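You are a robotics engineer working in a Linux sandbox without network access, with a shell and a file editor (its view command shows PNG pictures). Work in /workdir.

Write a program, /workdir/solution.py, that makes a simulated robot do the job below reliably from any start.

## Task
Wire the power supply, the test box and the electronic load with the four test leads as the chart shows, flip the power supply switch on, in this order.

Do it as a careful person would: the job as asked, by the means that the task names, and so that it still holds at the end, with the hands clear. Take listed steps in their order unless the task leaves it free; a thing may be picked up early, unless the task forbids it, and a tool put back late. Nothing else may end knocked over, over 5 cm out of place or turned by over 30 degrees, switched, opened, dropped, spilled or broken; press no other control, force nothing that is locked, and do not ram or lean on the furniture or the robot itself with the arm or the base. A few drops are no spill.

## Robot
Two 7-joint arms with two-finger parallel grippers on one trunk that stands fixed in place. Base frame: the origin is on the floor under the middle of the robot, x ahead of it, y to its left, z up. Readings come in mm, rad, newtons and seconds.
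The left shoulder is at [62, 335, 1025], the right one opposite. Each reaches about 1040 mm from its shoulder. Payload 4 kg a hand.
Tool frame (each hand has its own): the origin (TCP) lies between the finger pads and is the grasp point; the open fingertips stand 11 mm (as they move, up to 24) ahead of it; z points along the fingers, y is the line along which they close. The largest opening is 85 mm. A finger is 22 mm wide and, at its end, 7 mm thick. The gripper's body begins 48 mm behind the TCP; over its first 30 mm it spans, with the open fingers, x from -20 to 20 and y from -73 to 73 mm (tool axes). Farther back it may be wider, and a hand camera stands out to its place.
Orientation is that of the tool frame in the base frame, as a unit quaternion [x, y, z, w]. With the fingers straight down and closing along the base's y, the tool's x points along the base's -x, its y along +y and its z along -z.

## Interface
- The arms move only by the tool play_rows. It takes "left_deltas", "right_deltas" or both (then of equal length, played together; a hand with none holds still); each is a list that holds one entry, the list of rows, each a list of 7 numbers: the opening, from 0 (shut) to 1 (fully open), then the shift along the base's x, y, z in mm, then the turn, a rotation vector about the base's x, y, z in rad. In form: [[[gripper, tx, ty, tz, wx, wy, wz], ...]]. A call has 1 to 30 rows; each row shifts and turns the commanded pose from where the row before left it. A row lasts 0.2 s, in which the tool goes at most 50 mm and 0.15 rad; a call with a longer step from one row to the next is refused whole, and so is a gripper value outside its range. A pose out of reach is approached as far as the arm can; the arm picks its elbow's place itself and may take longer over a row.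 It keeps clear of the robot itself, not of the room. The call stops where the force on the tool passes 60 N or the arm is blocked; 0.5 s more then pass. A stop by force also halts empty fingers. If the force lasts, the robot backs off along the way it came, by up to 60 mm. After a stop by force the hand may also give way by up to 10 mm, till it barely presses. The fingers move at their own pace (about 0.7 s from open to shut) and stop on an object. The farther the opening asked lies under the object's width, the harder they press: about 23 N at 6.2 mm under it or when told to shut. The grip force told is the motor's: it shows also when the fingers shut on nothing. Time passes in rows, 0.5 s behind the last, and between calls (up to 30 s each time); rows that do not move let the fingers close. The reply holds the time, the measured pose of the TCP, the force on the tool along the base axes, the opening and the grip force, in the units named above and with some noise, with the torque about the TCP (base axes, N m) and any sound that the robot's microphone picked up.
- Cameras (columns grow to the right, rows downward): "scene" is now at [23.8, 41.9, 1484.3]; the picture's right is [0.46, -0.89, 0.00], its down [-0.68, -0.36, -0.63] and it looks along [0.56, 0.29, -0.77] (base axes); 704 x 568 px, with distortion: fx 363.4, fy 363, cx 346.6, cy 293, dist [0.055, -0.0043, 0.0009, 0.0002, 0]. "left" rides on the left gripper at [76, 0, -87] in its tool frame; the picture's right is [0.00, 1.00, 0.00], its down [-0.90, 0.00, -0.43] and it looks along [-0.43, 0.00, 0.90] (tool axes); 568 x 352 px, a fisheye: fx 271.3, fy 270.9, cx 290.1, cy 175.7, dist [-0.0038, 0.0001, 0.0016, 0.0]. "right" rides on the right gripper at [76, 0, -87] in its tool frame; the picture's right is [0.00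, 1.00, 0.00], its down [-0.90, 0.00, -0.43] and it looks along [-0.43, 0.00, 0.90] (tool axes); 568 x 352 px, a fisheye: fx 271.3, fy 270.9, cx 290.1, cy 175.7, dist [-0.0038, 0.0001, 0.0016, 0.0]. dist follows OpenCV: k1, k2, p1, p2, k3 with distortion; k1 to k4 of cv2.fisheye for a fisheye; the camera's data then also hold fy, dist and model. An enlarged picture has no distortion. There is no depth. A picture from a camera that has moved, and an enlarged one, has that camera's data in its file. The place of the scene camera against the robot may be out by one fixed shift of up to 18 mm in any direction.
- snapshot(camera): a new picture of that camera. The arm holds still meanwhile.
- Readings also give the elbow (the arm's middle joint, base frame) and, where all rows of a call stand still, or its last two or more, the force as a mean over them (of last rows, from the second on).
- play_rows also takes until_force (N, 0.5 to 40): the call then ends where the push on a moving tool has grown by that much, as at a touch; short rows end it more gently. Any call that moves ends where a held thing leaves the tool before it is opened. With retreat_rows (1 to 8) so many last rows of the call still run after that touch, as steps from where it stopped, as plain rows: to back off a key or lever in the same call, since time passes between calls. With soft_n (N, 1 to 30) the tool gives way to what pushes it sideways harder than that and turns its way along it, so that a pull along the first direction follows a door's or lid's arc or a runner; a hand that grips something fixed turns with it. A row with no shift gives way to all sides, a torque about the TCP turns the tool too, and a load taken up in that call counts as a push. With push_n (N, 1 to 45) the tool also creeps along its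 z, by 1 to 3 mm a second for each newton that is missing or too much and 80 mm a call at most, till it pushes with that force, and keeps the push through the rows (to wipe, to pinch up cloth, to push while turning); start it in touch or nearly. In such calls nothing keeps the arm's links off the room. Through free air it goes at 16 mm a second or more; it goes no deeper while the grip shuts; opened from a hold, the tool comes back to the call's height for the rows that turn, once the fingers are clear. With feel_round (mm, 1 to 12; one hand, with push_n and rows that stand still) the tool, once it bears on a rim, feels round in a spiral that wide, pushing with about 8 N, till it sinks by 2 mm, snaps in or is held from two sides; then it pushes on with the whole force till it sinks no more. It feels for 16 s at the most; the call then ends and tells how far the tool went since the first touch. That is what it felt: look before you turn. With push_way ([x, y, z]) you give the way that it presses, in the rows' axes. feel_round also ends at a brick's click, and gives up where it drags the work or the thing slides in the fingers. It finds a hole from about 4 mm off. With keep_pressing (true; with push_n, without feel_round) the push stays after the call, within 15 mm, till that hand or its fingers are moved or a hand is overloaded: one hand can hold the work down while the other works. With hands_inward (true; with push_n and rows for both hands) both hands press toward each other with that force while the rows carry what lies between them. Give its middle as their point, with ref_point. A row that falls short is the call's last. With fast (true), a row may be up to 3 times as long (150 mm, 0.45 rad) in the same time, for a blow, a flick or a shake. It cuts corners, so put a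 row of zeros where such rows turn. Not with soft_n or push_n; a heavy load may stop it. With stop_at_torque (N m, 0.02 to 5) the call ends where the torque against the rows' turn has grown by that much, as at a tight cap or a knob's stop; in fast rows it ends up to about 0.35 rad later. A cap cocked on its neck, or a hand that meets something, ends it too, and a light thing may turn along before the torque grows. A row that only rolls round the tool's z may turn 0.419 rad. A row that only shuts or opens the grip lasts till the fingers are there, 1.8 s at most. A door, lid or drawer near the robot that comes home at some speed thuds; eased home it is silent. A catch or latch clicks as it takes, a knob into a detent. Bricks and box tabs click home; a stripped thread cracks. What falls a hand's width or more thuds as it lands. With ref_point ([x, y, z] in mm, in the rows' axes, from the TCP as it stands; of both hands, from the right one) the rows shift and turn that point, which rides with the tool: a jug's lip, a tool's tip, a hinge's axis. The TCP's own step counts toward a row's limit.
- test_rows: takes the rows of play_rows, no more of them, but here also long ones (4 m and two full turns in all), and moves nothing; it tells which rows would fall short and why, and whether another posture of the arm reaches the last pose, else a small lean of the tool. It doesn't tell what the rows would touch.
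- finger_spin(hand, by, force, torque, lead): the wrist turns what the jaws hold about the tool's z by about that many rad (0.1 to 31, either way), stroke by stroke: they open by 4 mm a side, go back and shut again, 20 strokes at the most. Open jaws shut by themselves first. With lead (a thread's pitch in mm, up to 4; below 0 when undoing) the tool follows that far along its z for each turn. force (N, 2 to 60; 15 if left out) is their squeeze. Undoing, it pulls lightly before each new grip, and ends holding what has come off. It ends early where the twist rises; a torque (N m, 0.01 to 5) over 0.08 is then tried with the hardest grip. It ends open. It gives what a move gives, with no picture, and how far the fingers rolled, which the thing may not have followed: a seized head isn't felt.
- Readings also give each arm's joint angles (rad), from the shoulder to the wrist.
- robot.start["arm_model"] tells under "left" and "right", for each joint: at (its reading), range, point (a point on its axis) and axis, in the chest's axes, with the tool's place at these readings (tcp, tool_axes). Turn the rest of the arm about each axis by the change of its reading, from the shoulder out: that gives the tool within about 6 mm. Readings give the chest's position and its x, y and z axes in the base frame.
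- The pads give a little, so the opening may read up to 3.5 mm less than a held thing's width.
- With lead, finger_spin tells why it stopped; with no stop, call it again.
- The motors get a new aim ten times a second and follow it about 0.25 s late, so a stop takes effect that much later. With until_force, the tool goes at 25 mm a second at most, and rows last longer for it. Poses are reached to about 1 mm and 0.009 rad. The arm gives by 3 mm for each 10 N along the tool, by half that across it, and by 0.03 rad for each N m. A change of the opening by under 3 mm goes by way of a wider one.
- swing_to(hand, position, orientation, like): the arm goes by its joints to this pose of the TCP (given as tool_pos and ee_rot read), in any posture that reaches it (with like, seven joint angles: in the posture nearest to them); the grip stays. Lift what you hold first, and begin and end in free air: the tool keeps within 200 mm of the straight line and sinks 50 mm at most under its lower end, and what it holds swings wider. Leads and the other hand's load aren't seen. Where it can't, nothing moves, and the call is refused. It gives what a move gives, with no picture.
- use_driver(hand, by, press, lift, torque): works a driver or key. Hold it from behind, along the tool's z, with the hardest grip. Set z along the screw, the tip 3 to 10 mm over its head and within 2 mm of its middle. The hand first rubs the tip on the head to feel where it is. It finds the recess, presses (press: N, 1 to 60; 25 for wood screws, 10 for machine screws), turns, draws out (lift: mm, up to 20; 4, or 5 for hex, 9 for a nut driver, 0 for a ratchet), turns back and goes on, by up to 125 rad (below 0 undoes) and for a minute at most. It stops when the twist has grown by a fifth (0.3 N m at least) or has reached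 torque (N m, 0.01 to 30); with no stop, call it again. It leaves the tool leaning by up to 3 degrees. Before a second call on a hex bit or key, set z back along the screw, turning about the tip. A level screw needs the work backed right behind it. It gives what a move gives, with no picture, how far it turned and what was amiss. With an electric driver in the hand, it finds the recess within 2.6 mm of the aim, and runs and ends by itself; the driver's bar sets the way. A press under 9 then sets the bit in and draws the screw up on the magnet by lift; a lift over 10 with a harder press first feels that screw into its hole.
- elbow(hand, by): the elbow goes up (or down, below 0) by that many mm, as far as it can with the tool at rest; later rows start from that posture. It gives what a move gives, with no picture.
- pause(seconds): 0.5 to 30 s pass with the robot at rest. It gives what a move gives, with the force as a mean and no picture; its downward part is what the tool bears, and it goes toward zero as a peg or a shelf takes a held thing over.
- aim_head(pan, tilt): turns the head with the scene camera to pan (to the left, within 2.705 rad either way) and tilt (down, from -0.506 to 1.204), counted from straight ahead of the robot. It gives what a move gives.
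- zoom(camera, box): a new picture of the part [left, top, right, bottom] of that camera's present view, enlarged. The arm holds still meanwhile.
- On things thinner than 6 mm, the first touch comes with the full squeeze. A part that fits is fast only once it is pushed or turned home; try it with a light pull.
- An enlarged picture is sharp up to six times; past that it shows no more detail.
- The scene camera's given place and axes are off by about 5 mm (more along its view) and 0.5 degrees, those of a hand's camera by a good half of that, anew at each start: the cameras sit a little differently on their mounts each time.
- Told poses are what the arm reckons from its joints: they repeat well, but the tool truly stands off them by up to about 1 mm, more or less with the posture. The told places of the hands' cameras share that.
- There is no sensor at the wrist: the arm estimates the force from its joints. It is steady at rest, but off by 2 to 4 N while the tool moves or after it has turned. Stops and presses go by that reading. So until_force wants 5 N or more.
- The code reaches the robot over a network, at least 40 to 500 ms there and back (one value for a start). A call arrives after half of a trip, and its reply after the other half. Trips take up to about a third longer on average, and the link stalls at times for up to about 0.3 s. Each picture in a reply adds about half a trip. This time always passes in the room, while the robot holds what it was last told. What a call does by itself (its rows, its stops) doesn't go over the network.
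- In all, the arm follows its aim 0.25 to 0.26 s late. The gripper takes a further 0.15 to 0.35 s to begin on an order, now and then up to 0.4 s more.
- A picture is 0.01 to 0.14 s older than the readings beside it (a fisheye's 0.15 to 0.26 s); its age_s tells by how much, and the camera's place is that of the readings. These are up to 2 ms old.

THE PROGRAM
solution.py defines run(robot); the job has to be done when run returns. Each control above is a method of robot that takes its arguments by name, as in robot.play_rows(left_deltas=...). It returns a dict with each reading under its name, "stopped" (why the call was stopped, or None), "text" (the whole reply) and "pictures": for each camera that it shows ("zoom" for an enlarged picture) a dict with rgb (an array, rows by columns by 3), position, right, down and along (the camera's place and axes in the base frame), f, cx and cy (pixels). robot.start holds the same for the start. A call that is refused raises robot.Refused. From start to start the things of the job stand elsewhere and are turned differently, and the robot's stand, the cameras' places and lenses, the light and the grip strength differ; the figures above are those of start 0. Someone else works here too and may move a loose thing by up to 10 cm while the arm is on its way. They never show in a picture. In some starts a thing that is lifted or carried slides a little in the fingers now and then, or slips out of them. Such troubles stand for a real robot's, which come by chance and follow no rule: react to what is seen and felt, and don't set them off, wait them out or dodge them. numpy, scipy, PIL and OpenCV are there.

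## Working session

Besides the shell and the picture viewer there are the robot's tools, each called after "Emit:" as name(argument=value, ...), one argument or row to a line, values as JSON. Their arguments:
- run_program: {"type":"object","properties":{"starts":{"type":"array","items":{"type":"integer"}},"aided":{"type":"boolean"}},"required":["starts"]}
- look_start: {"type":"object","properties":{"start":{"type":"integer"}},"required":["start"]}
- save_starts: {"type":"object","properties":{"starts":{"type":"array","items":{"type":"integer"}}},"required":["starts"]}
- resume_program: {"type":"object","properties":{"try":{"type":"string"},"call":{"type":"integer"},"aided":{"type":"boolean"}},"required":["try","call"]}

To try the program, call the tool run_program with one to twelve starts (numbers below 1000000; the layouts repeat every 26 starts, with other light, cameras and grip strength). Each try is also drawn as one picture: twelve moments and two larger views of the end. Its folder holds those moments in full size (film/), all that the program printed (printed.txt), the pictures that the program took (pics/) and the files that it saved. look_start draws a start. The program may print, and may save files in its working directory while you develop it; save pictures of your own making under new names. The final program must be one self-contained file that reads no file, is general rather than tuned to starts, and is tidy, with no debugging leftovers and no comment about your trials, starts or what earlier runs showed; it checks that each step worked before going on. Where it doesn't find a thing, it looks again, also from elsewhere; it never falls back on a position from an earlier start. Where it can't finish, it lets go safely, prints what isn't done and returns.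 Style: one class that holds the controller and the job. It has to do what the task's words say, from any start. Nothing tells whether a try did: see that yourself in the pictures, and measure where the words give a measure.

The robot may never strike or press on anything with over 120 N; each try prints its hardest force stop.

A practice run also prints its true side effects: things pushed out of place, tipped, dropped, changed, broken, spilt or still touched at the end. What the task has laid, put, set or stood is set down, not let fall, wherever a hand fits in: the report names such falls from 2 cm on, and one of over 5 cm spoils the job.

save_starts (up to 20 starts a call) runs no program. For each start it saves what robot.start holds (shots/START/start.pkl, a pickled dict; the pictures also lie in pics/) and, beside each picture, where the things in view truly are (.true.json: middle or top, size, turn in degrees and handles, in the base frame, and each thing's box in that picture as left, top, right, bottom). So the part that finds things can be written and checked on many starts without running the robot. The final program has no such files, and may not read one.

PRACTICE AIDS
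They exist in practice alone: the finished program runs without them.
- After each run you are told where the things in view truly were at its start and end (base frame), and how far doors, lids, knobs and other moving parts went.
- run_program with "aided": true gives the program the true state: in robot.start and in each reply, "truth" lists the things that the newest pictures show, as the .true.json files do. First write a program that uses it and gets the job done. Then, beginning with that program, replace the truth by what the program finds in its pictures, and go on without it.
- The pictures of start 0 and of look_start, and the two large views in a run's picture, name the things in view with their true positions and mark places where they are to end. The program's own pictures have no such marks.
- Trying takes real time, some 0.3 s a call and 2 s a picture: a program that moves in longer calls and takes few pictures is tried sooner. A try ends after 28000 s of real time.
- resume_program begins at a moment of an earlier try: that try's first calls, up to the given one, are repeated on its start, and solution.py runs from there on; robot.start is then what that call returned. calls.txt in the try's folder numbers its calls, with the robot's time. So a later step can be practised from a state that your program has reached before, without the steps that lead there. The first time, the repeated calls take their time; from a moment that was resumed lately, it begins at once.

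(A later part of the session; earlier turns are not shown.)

View /workdir/tmp/a.png

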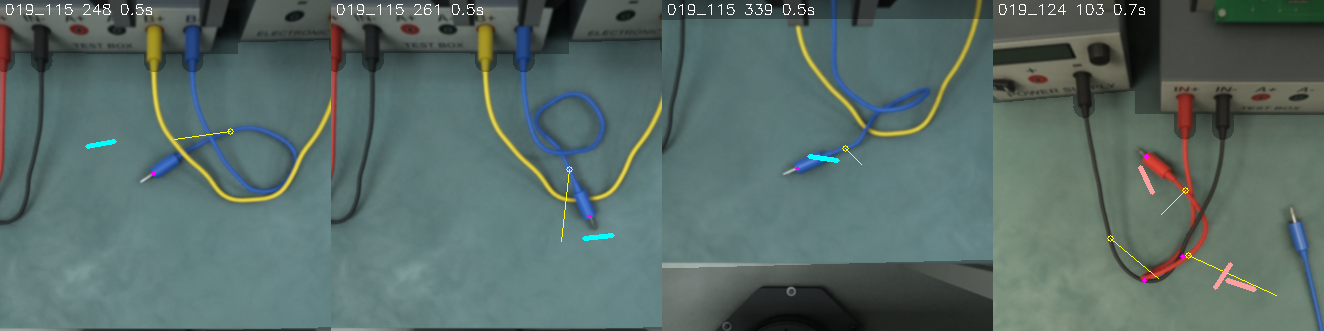

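```bash
cd /workdir && ls && cat build.sh && wc -l src/* && cat src/p0_head.py
```

```text
__pycache__
build.sh
pics
runs
shots
solution.py
src
start0
tmp
#!/bin/sh
cd /workdir
if [ "$1" = dev ]; then cat src/p*.py src/dev.py > solution.py; else cat src/p*.py > solution.py; fi
python3 -m py_compile solution.py && wc -l solution.py
  170 src/dev.py
  296 src/p0_head.py
  237 src/p1_plug.py
  658 src/p2_job.py
 1361 total
"""Wire the power supply, the test box and the electronic load as the chart shows, then switch the supply on.

Lengths are in mm and angles in rad, in the robot's base frame. A plug's pose is the middle of its barrel's
front face and the way its pin points. A panel's pose is its leftmost socket and the heading into the panel.
"""
import functools
import itertools
from types import SimpleNamespace

import cv2
import numpy as np
from scipy.optimize import least_squares
from scipy.spatial.transform import Rotation

UP = np.array([0.0, 0.0, 1.0])
SIDE = {"left": 1, "right": -1}

# The ten sockets from left to right, as on the chart: instrument, place along its panel, red or not, label.
SOCKETS = [("supply", 0, True, "+"), ("supply", 40, False, "-"),
           ("box", 0, True, "IN+"), ("box", 34, False, "IN-"), ("box", 68, True, "A+"),
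           ("box", 102, False, "A-"), ("box", 136, True, "B+"), ("box", 170, False, "B-"),
           ("load", 0, False, "-"), ("load", 40, True, "+")]
HOUSINGS = {"supply": (-54, 82, 104), "box": (-23, 193, 122), "load": (-42, 94, 104)}  # from, to, height
SOCKET_HEIGHT, SOCKET_RADIUS = 42.0, 8.5
LEANS = {1: 0.24, 2: -0.24, 7: 0.24, 9: 0.24}  # socket: the lean that keeps the hand off a knob or a neighbour
ROCKER = -34.0           # the rocker's pivot along the supply's panel
PIN, BARREL, BOOT, PLUG_RADIUS = 16.0, 28.0, 10.0, 6.4
CABLE, CABLE_LENGTH = 4.0, 328.0

TILT = np.radians(20)    # the fingers slant forward so that the hand stays off the panels
HOLD = np.array([23.0, 0.0, -20.2])  # from the TCP to a held plug's front: ahead, to the left, up
FINGER_CORNER = np.array([-11.0, 0.0, 24.0])  # the shut fingertips' leading corner, in the tool's axes
FINGER_DROP = 26.5       # from the TCP down to the slanted fingers' lowest corner
FULL_OPENING, NARROW_OPENING, CABLE_OPENING = 85.0, 22.0, 14.0
FINGER_EDGE = 0.1        # a hand camera sees the gripper beyond this slope below its middle
GIVE = 0.55              # of the arm, in mm for each newton along a plug
RELIEF = 0.2             # how far the hand yields sideways while it pushes, in mm for each newton
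SAFE_PUSH = {"supply": 17.0, "box": 14.5, "load": 17.0}  # newtons that leave an instrument in its place
WORK_MARGIN, WORK_DEPTH = 100.0, 290.0  # plugs are looked for up to so far beside and in front of the instruments
STANDOFF = PIN + 24      # from a panel to a held plug's front, for aiming


class Failed(Exception):
    """A step did not work."""


def unit(v):
    return v / np.linalg.norm(v, axis=-1, keepdims=True)


def wrap(angle):
    return (angle + np.pi) % (2 * np.pi) - np.pi


def level_axes(yaw):
    """Columns: ahead, to the left and up, for a heading."""
    return Rotation.from_euler("z", yaw).as_matrix()


def tool_axes(yaw, tilt, lean=0.0):
    """Fingers down and slanted toward the heading, the camera behind them, the wrist leaned to the left."""
    return Rotation.from_euler("ZXY", [yaw, -lean, -tilt]).as_matrix() @ np.diag([-1.0, 1.0, -1.0])


def panel_point(panel, along, out=0.0, up=0.0):
    """The point so far to the right of a panel's first socket, in front of it and above it."""
    return panel.origin + level_axes(panel.yaw) @ np.array([-out, -along, up])


def make_view(picture):
    u, _, vt = np.linalg.svd(np.array([picture[k] for k in ("right", "down", "along")], float).T)
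    return SimpleNamespace(rgb=np.asarray(picture["rgb"], np.float32), place=np.array(picture["position"], float),
                           axes=u @ vt, focal=np.array([picture["f"], picture.get("fy", picture["f"])]),
                           centre=np.array([picture["cx"], picture["cy"]]), model=picture.get("model"),
                           dist=np.array(picture.get("dist", []), float))


def remounted(view, error):
    """A view with its camera shifted and turned, in its own axes, by the error of its mount."""
    return SimpleNamespace(**{**vars(view), "place": view.place + view.axes @ error[:3],
                              "axes": view.axes @ Rotation.from_rotvec(error[3:]).as_matrix()})


def scale_at(view, point):
    """Pixels for each mm, at a point in a view."""
    offset = point - view.place
    return view.focal[0] / (np.linalg.norm(offset) if view.model == "fisheye" else offset @ view.axes[:, 2])


def project(view, points):
    """Pixels of points in a view."""
    q = (np.asarray(points, float) - view.place) @ view.axes
    if view.model == "fisheye":
        radius = np.linalg.norm(q[..., :2], axis=-1, keepdims=True) + 1e-9
        t = np.arctan2(radius, q[..., 2:])
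        flat = q[..., :2] / radius * t * (1 + sum(k * t ** (2 * i + 2) for i, k in enumerate(view.dist)))
    else:
        flat = q[..., :2] / np.maximum(q[..., 2:], 1e-3)
    return flat * view.focal + view.centre


def rays(view, pixels):
    """Unit directions through pixels of a view."""
    flat = (np.asarray(pixels, float) - view.centre) / view.focal
    if view.model == "fisheye":
        flat = cv2.fisheye.undistortPoints(flat.reshape(-1, 1, 2), np.eye(3), view.dist).reshape(flat.shape)
    return unit(np.concatenate([flat, np.ones_like(flat[..., :1])], -1) @ view.axes.T)


def on_plane(view, pixels, point, normal):
    d = rays(view, pixels)
    return view.place + d * (((point - view.place) @ normal) / (d @ normal))[..., None]


def pick(image, pixels):
    """Values of an image at an array of pixels; nan outside it."""
    pixels = np.asarray(pixels, np.float32)
    grid = pixels.reshape(-1, pixels.shape[-2], 2)
    values = cv2.remap(image, grid, None, cv2.INTER_LINEAR, borderValue=(np.nan,) * 4)
    return values.reshape(pixels.shape[:-1] + image.shape[2:])


def disc(diameter):
    return cv2.getStructuringElement(cv2.MORPH_ELLIPSE, (int(diameter) | 1,) * 2)


def find_dots(view, size):
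    """Round red or black marks on a light ground, about size pixels across; also the view's ink (1 = ground)."""
    image = cv2.GaussianBlur(view.rgb, (0, 0), 0.6)
    ground = cv2.morphologyEx(image, cv2.MORPH_CLOSE, np.ones((int(1.7 * size) | 1,) * 2, np.uint8))
    ink = (image + 1) / (ground + 1)
    dots = []
    for level in (0.55, 0.45, 0.65):
        mask = (ink.min(2) < level).astype(np.uint8)
        _, labels, stats, _ = cv2.connectedComponentsWithStats(1 - mask, connectivity=4)
        mask[stats[labels, cv2.CC_STAT_AREA] < 0.2 * size ** 2] = 1
        mask = cv2.morphologyEx(mask, cv2.MORPH_OPEN, disc(0.3 * size))
        for outline in cv2.findContours(mask, cv2.RETR_LIST, cv2.CHAIN_APPROX_NONE)[0]:
            if len(outline) < 14:
                continue
            centre, (short, long), turn = cv2.fitEllipse(outline)
            fill = cv2.contourArea(outline) / (np.pi * short * long / 4 + 1e-6)
            if not (0.4 * size < long < 1.6 * size and short > 0.35 * long and fill > 0.9):
                continue
            if any(np.linalg.norm(d.pixel - centre) < long / 2 for d in dots):
                continue
            a = np.linspace(0, 2 * np.pi, 16, endpoint=False)
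            rim = np.c_[(short + 1) * np.cos(a), (long + 1) * np.sin(a)] / 2 @ level_axes(np.radians(turn))[:2, :2].T
            inner, face, outer = (np.median(pick(ink, centre + k * rim), 0) for k in (0.08, 0.65, 1.4))
            if face[1] < 0.55 and outer.min() > 0.7:
                dots.append(SimpleNamespace(pixel=np.array(centre), size=long, red=face[0] > 1.8 * face[1] + 0.05,
                                            hollow=inner[0] < 0.75 * face[0]))
    return dots, ink


def find_rows(view, dots):
    """All runs of six evenly spaced dots on a line that go red, black, red, black, red, black."""
    if len(dots) < 6:
        return []
    q = rays(view, [d.pixel for d in dots]) @ view.axes
    flat = q[:, :2] / q[:, 2:] * view.focal
    red = np.array([d.red for d in dots])
    rows = []
    for first, second in itertools.product(np.flatnonzero(red), np.flatnonzero(~red)):
        row = [first, second]
        if not 1.1 < np.linalg.norm(dots[first].pixel - dots[second].pixel) / dots[first].size < 3.2:
            continue
        while len(row) < 6:
            step = flat[row[-1]] - flat[row[-2]]
            off = (flat - flat[row[-1]] - step) @ np.array([step, [-step[1], step[0]]]).T / (step @ step)
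            miss = np.hypot(off[:, 0] / 0.3, off[:, 1] / 0.1) + (red == red[row[-1]])
            if miss.min() >= 1:
                break
            row.append(miss.argmin())
        if len(row) == 6:
            rows.append([dots[i] for i in row])
    return rows


def find_panels(view, size):
    """The poses of those instruments whose sockets a view shows; the test box has to be among them."""
    dots, _ = find_dots(view, size)
    rows = [r for r in find_rows(view, dots) if sum(d.hollow for d in r[::2]) >= 2]
    if len(rows) != 1:
        return {}
    pixels = np.array([d.pixel for d in rows[0]])
    places = [s[1] for s in SOCKETS if s[0] == "box"]
    ends = on_plane(view, pixels[[0, -1]], view.place - UP, UP) - view.place
    ends *= places[-1] / np.linalg.norm(ends[1] - ends[0])

    def pose(x):
        return SimpleNamespace(origin=x[:3], yaw=x[3])

    fit = least_squares(lambda x: (project(view, [panel_point(pose(x), a) for a in places]) - pixels).ravel(),
                        [*(view.place + ends[0]), np.arctan2(*(ends[1] - ends[0])[1::-1]) + np.pi / 2])
    if np.abs(fit.fun).max() > 0.15 * size:
        return {}
    panels = {"box": pose(fit.x)}
    spots = on_plane(view, [d.pixel for d in dots], fit.x[:3], UP)
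    for i, j in itertools.permutations(range(len(dots)), 2):
        step = spots[j] - spots[i]
        yaw = np.arctan2(step[1], step[0]) + np.pi / 2
        deep, left, _ = (spots[i] - fit.x[:3]) @ level_axes(fit.x[3])
        if abs(np.linalg.norm(step) - 40) > 4 or abs(wrap(yaw - fit.x[3])) > 0.5 or abs(deep) > 100:
            continue
        if 70 < left < 300 and dots[i].red and dots[i].hollow and not dots[j].red:
            panels["supply"] = pose([spots[i][0], spots[i][1], spots[i][2], yaw] * np.ones(4))
        if 200 < -left < 430 and dots[j].red and dots[j].hollow and not dots[i].red:
            panels["load"] = pose([spots[i][0], spots[i][1], spots[i][2], yaw] * np.ones(4))
    return panels


def read_chart(view, size):
    """The wiring that the chart in a view shows, as colour -> its two sockets; None if it is not readable."""
    dots, ink = find_dots(view, size)
    inks = {"red": (0.9, 0.2, 0.2), "yellow": (0.95, 0.8, 0.2), "blue": (0.2, 0.4, 0.9), "black": (0.2, 0.2, 0.2),
            None: (0.95, 0.95, 0.95)}
    for row in find_rows(view, dots):
        step = (row[-1].pixel - row[0].pixel) / 5
        frame = np.array([step, [-step[1], step[0]]])
        spots = [(d.pixel - row[0].pixel) @ frame.T / (step @ step) for d in dots]
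        line = sorted((i for i, s in enumerate(spots) if abs(s[1]) < 0.2 and -5 < s[0] < 10), key=lambda i: spots[i][0])
        if [dots[i].red for i in line] != [s[2] for s in SOCKETS]:
            continue
        wiring = {}
        for socket, i in enumerate(line):
            paths = np.linspace(0.5, 1.3, 15)[:, None] * np.c_[np.linspace(-0.4, 0.4, 33), np.ones(33)][:, None]
            seen = np.nan_to_num(np.median(pick(ink, dots[i].pixel + paths @ frame), 1), nan=1.0)
            darkest = seen[seen.min(1).argmin()]
            colour = min(inks, key=lambda c: np.linalg.norm(darkest - inks[c]))
            if colour:
                wiring.setdefault(colour, []).append(socket)
        if len(wiring) == 4 and all(len(ends) == 2 for ends in wiring.values()):
            return wiring
    return None


def socket_pixel(view, middle, yaw, share):
    """The exact pixel of a socket near middle, from its disc's rim; None unless that share of the rim is seen."""
    a = np.linspace(0, 2 * np.pi, 60, endpoint=False)
    spokes, radii = np.c_[np.cos(a), np.sin(a)], np.arange(5.0, 11.6, 0.1)
    across = np.array([-level_axes(yaw)[:, 1], UP])
    for _ in range(3):
        pale = pick(view.rgb, project(view, middle + (spokes[:, None] * radii[:, None]) @ across))[..., 1:].min(-1)
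        dark, light = pale[:, :12].mean(1), np.max(pale[:, 30:], 1)
        rise = pale > ((dark + light) / 2)[:, None]
        good = (light > 1.6 * dark) & (light > 0.6 * np.nanmax([0, *light])) & ~rise[:, 0]
        if good.mean() < 0.6 * share:
            return None
        rim = spokes[good] * radii[rise[good].argmax(1)][:, None]
        fit = least_squares(lambda x: np.r_[np.linalg.norm(rim - x[:2], axis=1) - x[2], x[2] - SOCKET_RADIUS],
                            [0, 0, SOCKET_RADIUS], loss="cauchy", f_scale=0.2)
        middle = middle + fit.x[:2] @ across
    if (np.abs(fit.fun) < 0.4).sum() < share * len(a) or abs(fit.x[2] - SOCKET_RADIUS) > 1:
        return None
    return project(view, middle)


def socket_point(panels, socket, out=0.0, up=0.0):
    return panel_point(panels[SOCKETS[socket][0]], SOCKETS[socket][1], out, up)


def sight_sockets(view, panels):
    """Socket -> its exact pixel, for those sockets that a view shows near their expected places."""
    middle = on_plane(view, np.array(view.rgb.shape[1::-1]) / 2, panels["box"].origin, UP)
    size = 2 * SOCKET_RADIUS * scale_at(view, middle)
    dots, pixels = find_dots(view, size)[0], {}
    for socket, (instrument, _, red, _) in enumerate(SOCKETS):
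        expected = socket_point(panels, socket)
        for dot in dots:
            if dot.red == red and np.linalg.norm(dot.pixel - project(view, expected)) < 0.9 * size:
                near = on_plane(view, dot.pixel, expected, view.axes[:, 2])
                pixel = socket_pixel(view, near, panels[instrument].yaw, 0.6)
                if pixel is not None:
                    pixels[socket] = pixel
    return pixels


def calibrate(sightings, panels, height, height_doubt):
    """The panels' poses and the mount's error that fit (view, socket, pixel) sightings best, and the misfit."""
    names = list(panels)

    def poses(x):
        return {name: SimpleNamespace(origin=panels[name].origin * [1, 1, 0] + [*(x[7:9] + p[:2]), x[6]],
                                      yaw=panels[name].yaw + p[2]) for name, p in zip(names, x[9:].reshape(-1, 3))}

    def misfits(x):
        points = [socket_point(poses(x), socket) for _, socket, _ in sightings]
        return np.ravel([(project(remounted(view, x[:6]), point) - pixel) / scale_at(view, point)
                         for (view, _, pixel), point in zip(sightings, points)])

    guess = np.r_[np.zeros(6), height, np.zeros(2 + 3 * len(names))]
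    doubt = np.r_[[4] * 3, [0.008] * 3, height_doubt, [30] * 2, [5, 5, 0.015] * len(names)]
    x = least_squares(lambda x: np.r_[misfits(x) / 0.3, (x - guess) / doubt], guess, loss="soft_l1", x_scale=doubt).x
    return poses(x), x[:6], np.sqrt(np.mean(misfits(x) ** 2))
```

```bash
cd /workdir && cat src/p1_plug.py
```

```text
def map_table(view, centre, yaw, half, panels, seated):
    """A view of the table as a map of 1 mm a pixel: rows run ahead, columns to the left; with the leads' masks."""
    ahead, left = np.mgrid[-half:half + 1, -half:half + 1]
    points = centre + np.dstack([ahead, left, 0 * ahead]) @ level_axes(yaw).T
    pixels = project(view, points)
    image = pick(cv2.GaussianBlur(view.rgb, (0, 0), 0.35 * scale_at(view, centre)), pixels)
    usable = np.isfinite(image[..., 0]) & (pixels[..., 1] < view.centre[1] + FINGER_EDGE * view.focal[1])
    for name, panel in panels.items():
        first, last, _ = HOUSINGS[name]
        deep, left, _ = np.moveaxis((points - panel.origin) @ level_axes(panel.yaw), -1, 0)
        usable &= (deep < -3) | (-left < first - 25) | (-left > last + 25)
        usable &= (name != "supply" or -left > first - WORK_MARGIN) & (name != "load" or -left < last + WORK_MARGIN)
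        usable &= deep > -WORK_DEPTH
    for socket in seated:
        ends = project(view, [socket_point(panels, socket, out) for out in (0, BARREL)])
        for spot in np.linspace(*on_plane(view, ends, centre, UP), 6):
            usable &= np.linalg.norm(points - spot, axis=-1) > 11
    return SimpleNamespace(corner=points[0, 0], yaw=yaw, eye=view.place, usable=usable,
                           masks=colour_masks(image, usable))


def to_map(ground, points):
    """Columns and rows of points on a map."""
    return ((points - ground.corner) @ level_axes(ground.yaw))[..., 1::-1]


def from_map(ground, places):
    """Points at rows and columns of a map."""
    return ground.corner + places @ level_axes(ground.yaw)[:, :2].T


def colour_masks(image, usable):
    """How much each place of a map looks like each lead, from 0 to 1, judged against the mat."""
    mat = np.median(image[usable], 0) if usable.any() else np.zeros(3)
    red, green, blue = np.moveaxis(np.log((np.nan_to_num(image) + 6) / (mat + 6)), -1, 0)
    shade = np.where(usable, green, 0.0).astype(np.float32)
    shade -= cv2.morphologyEx(cv2.GaussianBlur(shade, (0, 0), 1.5), cv2.MORPH_CLOSE, disc(25))

    def ramp(value, low, high):
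        return np.clip((value - low) / (high - low), 0, 1)

    masks = {"red": ramp(red - green, 0.65, 1.0), "blue": ramp(blue - green, 0.25, 0.5),
             "yellow": ramp(green - blue, 0.3, 0.7)}
    coloured = cv2.dilate(np.maximum.reduce(list(masks.values())), disc(5))
    masks["black"] = np.minimum(ramp(red - green - 0.2 * shade, 0.12, 0.24), ramp(-shade, 0.05, 0.2)) * (1 - coloured)
    return {colour: (mask * usable).astype(np.float32) for colour, mask in masks.items()}


def patch(back, front, inner, outer):
    """Points (along, across) that fill a strip on both sides of a plug's axis."""
    along, across = np.meshgrid(np.linspace(back, front, 10), np.linspace(inner, outer, 4))
    return np.c_[np.tile(along.ravel(), 2), np.r_[across.ravel(), -across.ravel()]]


def find_plugs(masks, colour):
    """Plugs of a colour on a ground map of 1 mm a pixel, as (score, row, column, turn), the best first."""
    own = masks[colour]
    hidden = np.maximum.reduce([m for c, m in masks.items() if c != colour])
    soft = cv2.GaussianBlur(np.dstack([own, hidden]), (0, 0), 0.8)
    parts = [(patch(-BARREL + 1, -1, 0.7, 5.3), 0.8), (patch(-BARREL - BOOT - 8, -BARREL - 2, 0.2, 1.4), 0.2),
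             (patch(-BARREL - 3, 2, 7.7, 10), -0.4), (patch(2.5, 9, 0.5, 5), -0.3),
             (patch(-BARREL - BOOT, -BARREL - 3, 5, 7), -0.2)]
    shape = np.vstack([p for p, _ in parts]) + [BARREL / 2, 0]
    weights = np.concatenate([np.full(len(p), w / len(p)) for p, w in parts])

    def rate(poses):
        cos, sin = np.cos(poses[:, 2:]), np.sin(poses[:, 2:])
        rows = poses[:, :1] + shape[:, 0] * cos - shape[:, 1] * sin
        columns = poses[:, 1:2] + shape[:, 0] * sin + shape[:, 1] * cos
        seen = np.nan_to_num(pick(soft, np.stack([columns, rows], -1)))
        return seen[..., 0] @ weights + 0.6 * seen[..., 1] @ np.maximum(weights, 0)

    thick = cv2.GaussianBlur(own, (0, 0), 5)
    found = []
    for _ in range(14):
        row, column = np.unravel_index(thick.argmax(), thick.shape)
        if thick[row, column] < 0.42:
            break
        cv2.circle(thick, (int(column), int(row)), 14, 0, -1)
        poses = np.array(list(itertools.product(row + np.arange(-9, 10, 3), column + np.arange(-9, 10, 3),
                                                np.arange(-np.pi, np.pi, np.pi / 18))))
        best = poses[rate(poses).argmax()]
        for size in (1.5, 0.7, 0.3):
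            poses = best + np.array(list(itertools.product(range(-2, 3), repeat=3))) * size * [1, 1, 0.04]
            scores = rate(poses)
            best = poses[scores.argmax()]
        found.append((scores.max(), *best))
    plugs = []
    for score, row, column, turn in sorted(found, reverse=True):
        if score > 0.62 and all(np.hypot(row - r, column - c) > 12.5 for _, r, c, _ in plugs):
            plugs.append((score, row, column, turn))
    return [(s, r + BARREL / 2 * np.cos(t), c + BARREL / 2 * np.sin(t), t) for s, r, c, t in plugs]


def trace_cable(masks, colour, start, turn):
    """Places 4 mm apart along a cable on a ground map, from a start and a heading on, also under other leads."""
    ridge = cv2.GaussianBlur(np.maximum(masks[colour], 0.5 * np.maximum.reduce(list(masks.values()))), (0, 0), 1.5)
    bends = np.radians([-18, -9, -3, 0, 3, 9, 18])
    paths, turns, scores = np.array([[start]]), np.array([turn]), np.zeros(1)
    for _ in range(40):
        paths, turns = np.repeat(paths, len(bends), 0), (turns[:, None] + bends).ravel()
        ends = paths[:, -1] + 4 * np.c_[np.cos(turns), np.sin(turns)]
        scores = (scores[:, None] - 4 * bends ** 2).ravel() + np.nan_to_num(pick(ridge, ends[:, ::-1]))
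        order = np.argsort(-scores)
        keep = order[np.sort(np.unique(np.round(np.c_[ends, 10 * turns])[order], axis=0, return_index=True)[1])][:200]
        paths, turns, scores = np.hstack([paths, ends[:, None]])[keep], turns[keep], scores[keep]
    return paths[0]


def lying_plugs(ground, colour):
    """The plugs of a colour on a map, each with its cable, the leads that crowd it and a map of the room round it."""
    solid = {c: cv2.morphologyEx((mask > 0.5).astype(np.uint8), cv2.MORPH_OPEN, disc(3))
             for c, mask in ground.masks.items()}
    zone = np.array([[along, across, 0] for along in np.arange(-BARREL - 4, PIN + 2) for across in range(-20, 21)
                     if along < 0 or abs(across) < 9])
    plugs = []
    for score, row, column, turn in find_plugs(ground.masks, colour):
        front, axes = from_map(ground, np.array([row, column])), level_axes(ground.yaw + turn)
        way = axes[:, 0]
        outline = to_map(ground, front + patch(-BARREL - 5, 5, 0, 8) @ axes[:, :2].T)
        if np.nan_to_num(pick(ground.usable.astype(np.float32), outline)).mean() < 0.9:
            continue
        boot = to_map(ground, front - (BARREL + 4) * way)[::-1]
        cable = from_map(ground, trace_cable(ground.masks, colour, boot, turn + np.pi))
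        others = {**solid, colour: solid[colour].copy()}
        for line, width in ((cable, 9), (np.array([front, cable[0]]), 17)):
            cv2.polylines(others[colour], [np.round(to_map(ground, line)).astype(np.int32)], False, 0, width)
        clutter = {c: np.nansum(pick(mask.astype(np.float32), to_map(ground, front + zone @ axes.T))) / CABLE
                   for c, mask in others.items()}
        line = to_map(ground, np.linspace(cable[:-1], cable[1:], 4))
        under = {c for c, mask in ground.masks.items() if c != colour and np.any(pick(mask, line) > 0.6)}
        free = np.pad(ground.usable & (sum(others.values()) == 0), 1).astype(np.uint8)
        sight = front - ground.eye
        front += way * 0.6 * PLUG_RADIUS * (sight @ way) / sight[2]  # a slanting view stretches the barrel
        plugs.append(SimpleNamespace(colour=colour, score=score, front=front, yaw=ground.yaw + turn, way=way,
                                     cable=cable, clutter=clutter, under=under, ground=ground, seated=False,
                                     room=cv2.distanceTransform(free, cv2.DIST_L2, 5)[1:-1, 1:-1]))
    return plugs


def room_at(plug, points):
    """How far points are from all that lies round a plug and its cable."""
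    return np.nan_to_num(pick(plug.room, to_map(plug.ground, points)))


def plug_edges(view, front, way):
    """Pixels and normals of the edges that a camera behind and above a plug sees."""
    toward = view.place - front
    toward = unit(toward - way * (toward @ way))
    side = np.cross(way, toward)

    def arc(at, radius, start, end, count):
        a = np.radians(np.linspace(start, end, count))[:, None]
        return front + way * at + radius * (np.cos(a) * toward + np.sin(a) * side)

    tip = front + way * (PIN - 1.5)
    beyond = unit(np.cross(side, view.place - tip))
    beyond *= np.sign(beyond @ way)
    a, k = np.radians(np.linspace(-45, 45, 12))[:, None], np.linspace(0.2, 0.9, 8)[:, None]
    pin_shows = (tip - front - PLUG_RADIUS * toward) @ beyond > -1.2
    curves = [tip + 1.55 * (np.cos(a) * beyond + np.sin(a) * side) if pin_shows else arc(0, PLUG_RADIUS, -18, 18, 12),
              arc(1 - BARREL, PLUG_RADIUS, -65, 65, 12), arc(-BARREL, PLUG_RADIUS - 0.95, -65, 65, 12),
              arc(-BARREL, 3.95, -65, 65, 12), arc(-BARREL - BOOT, 2.76, -65, 65, 10)]
    for sign in (1, -1):
        curves += [arc(0, PLUG_RADIUS, 22 * sign, 62 * sign, 10), arc(1 - BARREL, PLUG_RADIUS, 92 * sign, 128 * sign, 8),
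                   front - way * (BARREL + BOOT * k) + sign * side * (3.95 - 1.19 * k)]
    pixels = [project(view, c) for c in curves]
    tangents = unit(np.vstack([np.gradient(p, axis=0) for p in pixels]))
    return np.vstack(pixels), np.c_[-tangents[:, 1], tangents[:, 0]]


def edge_meter(view):
    """A function that tells from 0 to 1 how much of an edge the view has at pixels, across their normals."""
    image = np.log(cv2.GaussianBlur(view.rgb, (0, 0), 1.2) + 25)

    def strength(pixels, normals):
        step = np.linalg.norm(pick(image, pixels + 1.5 * normals) - pick(image, pixels - 1.5 * normals), axis=-1)
        return np.nan_to_num(step / (step + 0.12))

    return strength


def fit_plug(view, front, axes):
    """Where a plug truly is that should be at front and point along the first of axes: (front, way, quality)."""
    strength, size = edge_meter(view), np.array(view.rgb.shape[1::-1])
    grip = front - axes[:, 0] * 14

    def pose(x):
        way = axes @ Rotation.from_euler("zy", [x[3], -x[4]]).apply([1.0, 0, 0])
        return grip + axes @ x[:3] + way * 14, way

    everywhere = np.dstack(np.meshgrid(*map(np.arange, size)))
    wide, high = (int(k * scale_at(view, grip)) for k in (2.5, 9))
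    maps = [np.pad(strength(everywhere, np.array([np.cos(a), np.sin(a)])), ((high,), (wide,)))
            for a in np.arange(8) * np.pi / 8]

    def slide(x):
        pixels, normals = plug_edges(view, *pose(x))
        pixels = np.clip(np.round(pixels), 0, size - 1).astype(int)
        ways = np.round(np.arctan2(normals[:, 1], normals[:, 0]) / np.pi * 8).astype(int) % 8
        scores = np.mean([maps[k][v:v + 2 * high + 1, u:u + 2 * wide + 1] for (u, v), k in zip(pixels, ways)], 0)
        down, across = np.unravel_index(scores.argmax(), scores.shape)
        at = grip + axes @ x[:3]
        moved = on_plane(view, project(view, at) + [across - wide, down - high], at, view.axes[:, 2])
        return scores.max(), np.r_[(moved - grip) @ axes, x[3:]]

    def settle(x):
        for reach in (4, 3, 2):
            pixels, normals = plug_edges(view, *pose(x))
            offsets = np.arange(-reach, reach + 0.1, 0.25)
            found = strength(pixels + offsets[:, None, None] * normals, normals)
            best = (found * np.exp(-0.15 * (offsets[:, None] / reach) ** 2)).argmax(0)
            targets, weights = pixels + offsets[best][:, None] * normals, found.max(0)
            x = least_squares(lambda x: np.r_[((plug_edges(view, *pose(x))[0] - targets) * normals).sum(1) * weights,
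                                              x / [10, 10, 10, 0.05, 1]],
                              x, loss="soft_l1", f_scale=0.4, x_scale=[1, 1, 1, 0.03, 0.03], max_nfev=8).x
        return strength(*plug_edges(view, *pose(x))).mean(), x

    sight = unit(grip - view.place) @ axes
    starts = [slide(np.r_[sight * depth, 0, pitch])
              for depth in np.arange(-9, 10, 3) for pitch in np.radians(np.arange(-22, 25, 2))]
    quality, x = max((settle(x) for _, x in sorted(starts, key=lambda s: -s[0])[:4]), key=lambda s: s[0])
    return (*pose(x), quality)


def plug_in_socket(view, socket, yaw):
    """How far a plug stands out of a socket, and how sure it is that one is there."""
    strength, axes = edge_meter(view), level_axes(yaw)
    sight = unit(socket - view.place)
    shifts = np.arange(-2, 2.1, 0.1)[:, None, None] * scale_at(view, socket) * np.array([1, 0])
    best = (0.0, 0.0)
    for gap, depth, sag in itertools.product(np.arange(-2, PIN - 2, 0.2), (-3, 0, 3), (0, 0.04, 0.08)):
        way = axes @ unit(np.array([1, 0, sag]))
        pixels, normals = plug_edges(view, socket + depth * sight - gap * way, way)
        best = max(best, (strength(pixels[12:] + shifts, normals[12:]).mean(1).max(), gap))
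    return best[::-1]
```

```bash
cd /workdir && sed -n 1,330p src/p2_job.py
```

```text
WELL_HELD = SimpleNamespace(front=HOLD @ tool_axes(0, TILT), way=tool_axes(0, TILT)[0])  # in the tool's axes


def hand_points(opening):
    """Points that fill the gripper, in the tool's axes."""
    depths, thick = [-100, -78, -50, -30, -14, 23], [40, 20, 20, 18, 11, 11]
    wide = [40, 68, 68, opening / 2 + 35, opening / 2 + 14, opening / 2 + 7]
    return np.array([[i * np.interp(z, depths, thick), j * np.interp(z, depths, wide), z]
                     for z in np.linspace(-100, 23, 25) for i in (-1, 0, 1) for j in np.linspace(-1, 1, 9)])


def clear_of(panels, seated, points, margin):
    """Whether all points stay out of the instruments' housings, and out of and from under the seated plugs."""
    blocks = [(name, first, last, 0, height - SOCKET_HEIGHT) for name, (first, last, height) in HOUSINGS.items()]
    blocks += [(SOCKETS[s][0], SOCKETS[s][1] - PLUG_RADIUS, SOCKETS[s][1] + PLUG_RADIUS, BARREL + BOOT, PLUG_RADIUS)
               for s in seated]
    for name, first, last, out, top in blocks:
        deep, left, up = ((points - panels[name].origin) @ level_axes(panels[name].yaw)).T
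        if np.any((first - margin < -left) & (-left < last + margin) & (deep > -out - margin) & (up < top + margin)):
            return False
    return True


def lead_course(ends):
    """Points along a lead from its left plug's front to its right one's: an elastic U whose loose plugs pivot."""
    count = 28
    link = (CABLE_LENGTH - 8 * sum(end.seated for end in ends)) / count
    lengths = np.r_[BARREL + BOOT, [link] * count, BARREL + BOOT]
    relaxed = np.pi * np.clip((np.arange(count + 2) - (count + 1) / 2) * link / 150 + 0.5, 0, 1)
    yaws = ends[0].yaw + np.array([0, wrap(ends[1].yaw - ends[0].yaw)])
    firm = [100 if end.seated else 5 for end in ends]

    def points(turns):
        links = lengths[:, None] * np.c_[np.cos(turns + relaxed), np.sin(turns + relaxed)]
        return ends[0].front[:2] - np.cumsum(np.r_[[[0, 0]], links], 0)

    def strain(turns):
        return np.r_[14 * np.diff(turns), points(turns)[-1] - ends[1].front[:2], (turns[[0, -1]] - yaws) * firm]

    return points(least_squares(strain, np.linspace(*yaws, count + 2)).x)


def plan_moves(plugs, wiring, seated, panels):
    """Pairs (plug, socket) that leave each lead untwisted, in the order in which the fewest plugs get covered."""
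    ahead, loose = level_axes(panels["box"].yaw)[:, 0], {}
    for colour in {plug.colour for plug in plugs}:
        own = [plug for plug in plugs if plug.colour == colour]
        way = unit(sum(plug.way for plug in own) + 0.5 * ahead)
        own.sort(key=lambda plug: plug.front @ np.cross(way, UP))
        loose.update(zip([socket for socket in wiring[colour] if socket not in seated], own))

    @functools.cache
    def course(colour, done):
        return lead_course([SimpleNamespace(front=socket_point(panels, s), yaw=panels[SOCKETS[s][0]].yaw, seated=True)
                            if s in seated or s in done else loose[s] for s in wiring[colour]])

    def risk(socket, done):
        plug = loose[socket]
        moved = {loose[s].colour for s in done}
        courses = {c: course(c, frozenset(done) & set(wiring[c])) for c in moved if set(wiring[c]) <= seated | {*loose}}
        front, way, crowd = plug.front[:2], plug.way[:2], 0.0
        if plug.colour in courses:
            own = courses[plug.colour][::1 if socket == wiring[plug.colour][0] else -1]
            way, courses[plug.colour] = unit(own[0] - own[1]), own[8:]
            for other in {p.colour for p in plugs} - moved:
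                if set(wiring[other]) <= seated | {*loose}:
                    courses[other] = course(other, frozenset())
        body = front - np.linspace(-8, BARREL, 5)[:, None] * way
        for points in courses.values():
            gap = np.linalg.norm(np.linspace(points[:-1], points[1:], 4).reshape(-1, 1, 2) - body, axis=2).min()
            crowd += 1 / (1 + np.exp(min((gap - 20) / 5, 20)))
        crowd += sum(min(1.0, length / 5) for colour, length in plug.clutter.items() if colour not in moved)
        dragged = any(loose[s].colour in plug.under for s in loose if s not in done)
        askew = np.arccos(np.clip(way @ ahead[:2], -1, 1))
        return min(crowd + plug.awkward, 1.0) + 0.7 * dragged + 0.1 * askew + 1.3 / (1 + np.exp((1.5 - askew) / 0.15))

    def cost(order):
        return sum(risk(socket, order[:number]) * (1 - 0.1 * number) for number, socket in enumerate(order))

    return [(loose[socket], socket) for socket in min(itertools.permutations(loose), key=cost)]


class WiringJob:
    """Controls the robot and does the job, with one hand at a time."""

    def __init__(self, robot):
        self.robot = robot
        self.now = robot.start
        self.hand = "left"
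        self.openings = {hand: self.now[hand + "_grip_width"] for hand in SIDE}
        self.cameras = {name: make_view(picture) for name, picture in robot.start["pictures"].items()}
        for hand in SIDE:
            position, axes = self.pose(hand)
            camera = self.cameras[hand]
            camera.place, camera.axes = (camera.place - position) @ axes, axes.T @ camera.axes
        self.mounts = {name: np.zeros(6) for name in self.cameras}
        self.surveys = {}
        self.panels, self.wiring = {}, {}
        self.heading = self.now["head pan, tilt"][0]
        self.seated = set()
        self.last_seen = {}
        self.snapped = self.in_doubt = False
        self.put_back = None

    # Readings and motion

    def pose(self, hand=None):
        hand = hand or self.hand
        return np.array(self.now[hand + "_tool_pos"]), Rotation.from_quat(self.now[hand + "_ee_rot"]).as_matrix()

    def force(self):
        return np.array(self.now[self.hand + "_force"])

    def width(self):
        return self.now[self.hand + "_grip_width"]

    def play(self, rows, **options):
        self.now = self.robot.play_rows(**{self.hand + "_deltas": [rows]}, **options)
        sounds = "".join(line for line in self.now["text"].splitlines() if line.startswith("heard"))
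        self.snapped |= "snap" in sounds
        self.in_doubt |= "pop" in sounds

    def step(self, shift, turn=np.zeros(3), pace=40.0, **options):
        """Shifts and turns the hand's aim evenly; tells whether the move ran to its end."""
        count = int(np.ceil(max(np.linalg.norm(shift) / pace, np.linalg.norm(turn) / 0.12, 1e-3)))
        grip = min(self.openings[self.hand] / FULL_OPENING, 1.0)
        rows = [[grip, *(np.r_[shift, turn] / count).tolist()]] * count + [[grip] + [0.0] * 6]
        for first in range(0, len(rows), 30):
            self.play(rows[first:first + 30], **options)
            if self.now["stopped"]:
                return False
        return True

    def reach(self, position, axes=None, **options):
        here, turned = self.pose()
        turn = np.zeros(3) if axes is None else Rotation.from_matrix(axes @ turned.T).as_rotvec()
        return self.step(position - here, turn, **options)

    def move(self, position, axes=None, roughly=False, **options):
        """Takes the hand to a pose through free air or, if roughly will do, as near to it as the arm gets."""
        for _ in range(2):
            if not self.reach(position, axes, **options):
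                raise Failed(f"the {self.hand} arm was stopped: {self.now['stopped']}")
            here, turned = self.pose()
            askew = 0 if axes is None else Rotation.from_matrix(axes @ turned.T).magnitude()
            if roughly or np.linalg.norm(here - position) < 3 and askew < 0.03:
                return
        raise Failed(f"the {self.hand} hand cannot get to {np.round(position)}")

    def grip(self, opening):
        """Opens or shuts the fingers and waits for them."""
        self.openings[self.hand] = opening
        self.play([[opening / FULL_OPENING] + [0.0] * 6] * 5)

    def rise(self, height):
        """Lifts the hand straight up to at least that height over the sockets."""
        lack = self.panels["box"].origin[2] + height - self.pose()[0][2]
        if lack > 2:
            self.step(lack * UP, pace=30)

    def shoulder(self, hand):
        return np.array(self.now["chest position"]) + self.robot.start["arm_model"][hand]["point"][1]

    def park(self):
        """Takes the hand up and aside, out of the other hand's way and the head's view."""
        if self.panels:
            self.rise(130)
        place = self.shoulder(self.hand) + level_axes(self.heading + SIDE[self.hand] * 0.26) @ [340, 0, 10]
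        self.reach(place, tool_axes(self.heading, TILT) if self.hand in self.surveys else None, pace=45)

    def flip_wrist(self):
        """Swings the parked arm into the posture in which the hand can turn a quarter turn either way."""
        mirrored = [-1.2, 0.5, -1.4, 2.0, -2.4, -0.85, -0.6]
        self.now = self.robot.swing_to(hand=self.hand, position=self.pose()[0].tolist(), like=mirrored,
                                       orientation=Rotation.from_matrix(tool_axes(self.heading, TILT)).as_quat().tolist())

    # Pictures

    def zoom(self, camera, pixel, half):
        """An enlarged view of so many pixels around a pixel."""
        size = np.array(self.cameras[camera].rgb.shape[1::-1])
        half = np.minimum(half, size.min() / 2)
        pixel = np.clip(pixel, half, size - half)
        reply = self.robot.zoom(camera=camera, box=[int(v) for v in np.r_[pixel - half, pixel + half]])
        return make_view(reply["pictures"]["zoom"])

    def look(self, point, half, raw=False):
        """The hand camera's enlarged view of so many mm around a point."""
        position, axes = self.pose()
        camera = self.cameras[self.hand]
        camera = SimpleNamespace(**{**vars(camera), "place": position + axes @ camera.place, "axes": axes @ camera.axes})
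        camera = remounted(camera, self.mounts[self.hand])
        view = self.zoom(self.hand, project(camera, point), half * scale_at(camera, point))
        return view if raw else remounted(view, self.mounts[self.hand])

    def face(self, point, distance, yaw, tilt, slope=-0.16):
        """Takes the hand's camera to that distance from a point, with the point clear of the fingers."""
        axes, camera = tool_axes(yaw, tilt), self.cameras[self.hand]
        self.rise(70)
        sight = camera.axes @ unit(np.array([0, slope, 1]))
        self.move(point - axes @ (camera.place + distance * sight), axes, roughly=True)

    # Finding the instruments and reading the chart

    def find_bench(self):
        """Finds the instruments and reads the chart with the head's camera."""
        pan, tilt = self.now["head pan, tilt"]
        for turn, nod in ((0, 0), (0, -0.25), (0.4, 0), (-0.4, 0), (0.9, -0.1), (-0.9, -0.1)):
            if turn or nod:
                self.now = self.robot.aim_head(pan=pan + turn, tilt=tilt + nod)
            scene = make_view(self.robot.snapshot(camera="scene")["pictures"]["scene"])
            if not self.panels:
                self.find_instruments(scene)
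            if self.panels and not self.wiring:
                self.find_wiring(scene)
            if self.wiring:
                self.heading = self.panels["box"].yaw
                return
        raise Failed("the chart cannot be read" if self.panels else "the instruments are not to be seen")

    def find_instruments(self, scene):
        half = 0.42 * scene.focal[0]
        for offset in ((0, 0), (-1, 0), (1, 0), (0, -1), (0, 1)):
            view = self.zoom("scene", scene.centre + half * np.array(offset), half)
            panels = find_panels(view, 2 * SOCKET_RADIUS * view.focal[0] / 950)
            if panels:
                middle = panel_point(panels["box"], 85)
                view = self.zoom("scene", project(scene, middle), 260 * scale_at(scene, middle))
                panels = {**panels, **find_panels(view, 2 * SOCKET_RADIUS * scale_at(view, middle))}
            if len(panels) == len(HOUSINGS):
                self.panels = panels
                return

    def find_wiring(self, scene):
        middle = panel_point(self.panels["box"], 85, out=-200, up=210)
        for half in (240, 320):
            view = self.zoom("scene", project(scene, middle), half * scale_at(scene, middle))
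            for diameter in (17, 13, 22):
                self.wiring = read_chart(view, diameter * scale_at(view, middle)) or {}
                if self.wiring:
                    return

    def find_box(self):
        """Corrects the head's rough measure of the instruments with the hand's camera."""
        middle = panel_point(self.panels["box"], 85)
        for distance, tilt in ((290, TILT), (250, 1.5 * TILT), (330, 1.5 * TILT)):
            self.face(middle, distance, self.heading, tilt)
            view = self.look(middle, 150)
            found = find_panels(view, 2 * SOCKET_RADIUS * scale_at(view, middle))
            if found:
                offset = found["box"].origin - self.panels["box"].origin
                self.panels = {name: SimpleNamespace(origin=panel.origin + offset, yaw=panel.yaw)
                               for name, panel in self.panels.items()}
                return
        raise Failed("the hand's camera does not find the test box")

    def feel_height(self, instrument):
        """The height of the sockets, from a light touch on an instrument's lid."""
        panel, lid = self.panels[instrument], HOUSINGS[instrument][2] - SOCKET_HEIGHT
        self.openings[self.hand] = NARROW_OPENING
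        self.rise(lid + FINGER_DROP + 30)
        self.move(panel_point(panel, 20, out=-25, up=lid + FINGER_DROP + 30), tool_axes(panel.yaw, TILT))
        self.step(-16 * UP, pace=10)
        if self.step(-28 * UP, pace=2, until_force=6):
            raise Failed(f"the lid of the {instrument} is not where it was seen")
        height = self.pose()[0][2] - FINGER_DROP - lid
        self.step(30 * UP)
        return height

    def survey(self, instrument):
        """Calibrates the hand's camera on the sockets of an instrument and the test box, and measures these."""
        if not self.surveys:
            self.find_box()
        near = [socket_point(self.panels, s) for s, socket in enumerate(SOCKETS) if socket[0] == instrument]
        middle = (np.mean(near, 0) + panel_point(self.panels["box"], 85)) / 2
        sightings = []
        for number, (yaw, tilt) in enumerate(np.radians([(0, 8), (35, 22), (0, 33), (-35, 22), (-15, 15), (15, 28)])):
            self.face(middle, 245, self.heading + yaw, tilt)
            view = self.look(middle, 135, raw=True)
            pixels = sight_sockets(remounted(view, self.mounts[self.hand]), self.panels)
            sightings += [(view, socket, pixel) for socket, pixel in pixels.items()]
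            counts = [sum(SOCKETS[s][0] == name for _, s, _ in sightings) for name in (instrument, "box")]
            if number >= 3 and min(counts) >= 4:
                break
        if min(counts) >= 2:
            self.panels = calibrate(sightings, self.panels, middle[2], 30)[0]
            panels, mount, misfit = calibrate(sightings, self.panels, self.feel_height(instrument), 0.1)
            if misfit < 0.8:
                self.panels = self.surveys[self.hand] = panels
                self.mounts[self.hand] = mount
                return
        raise Failed(f"the sockets of the {instrument} and the test box cannot be measured")

    def take_over(self, instrument):
        """Makes the hand that is nearest to an instrument the working one."""
        hand = min(SIDE, key=lambda h: np.linalg.norm(self.shoulder(h) - self.panels[instrument].origin))
        if hand != self.hand:
            self.park()
            self.hand = hand
        if hand not in self.surveys:
            self.flip_wrist()
        self.panels = self.surveys.get(hand, self.panels)

    # Finding and picking up plugs

    def on_table(self, point):
        """The point's place at the height of a lying plug's axis."""
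        return np.r_[point[:2], self.panels["box"].origin[2] - SOCKET_HEIGHT + PLUG_RADIUS]

    def fits(self, place, yaw, tilt, margin=0.0):
        """Whether the hand can be turned to a heading, and finds room at a place."""
        points = place + hand_points(NARROW_OPENING) @ tool_axes(yaw, tilt).T
        return abs(wrap(yaw - self.heading)) < 1.75 and clear_of(self.panels, self.seated, points, margin)

    def see_plugs(self, centre, yaw, half, colours):
        """The loose plugs of these colours that the hand's camera sees on the table around centre."""
        ground = map_table(self.look(centre, 1.05 * half), centre, yaw, half, self.panels, self.seated)
        plugs = [plug for colour in colours for plug in lying_plugs(ground, colour)]
        for plug in plugs:
            plug.awkward = not self.fits(plug.front - level_axes(plug.yaw) @ HOLD, plug.yaw, TILT)
            plug.free = not plug.awkward and sum(plug.clutter.values()) < 5
        return plugs

    def find_loose_plugs(self, sockets):
        """Looks down on the table, from several places if need be, for the plugs that these sockets lack."""
        wanted = list(sockets.values())
        home = np.mean([socket_point(self.panels, s, out=130) for s in sockets], 0)
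        known = [p.front - 14 * p.way for colour in set(wanted) for p in self.last_seen.get(colour, [])]
```

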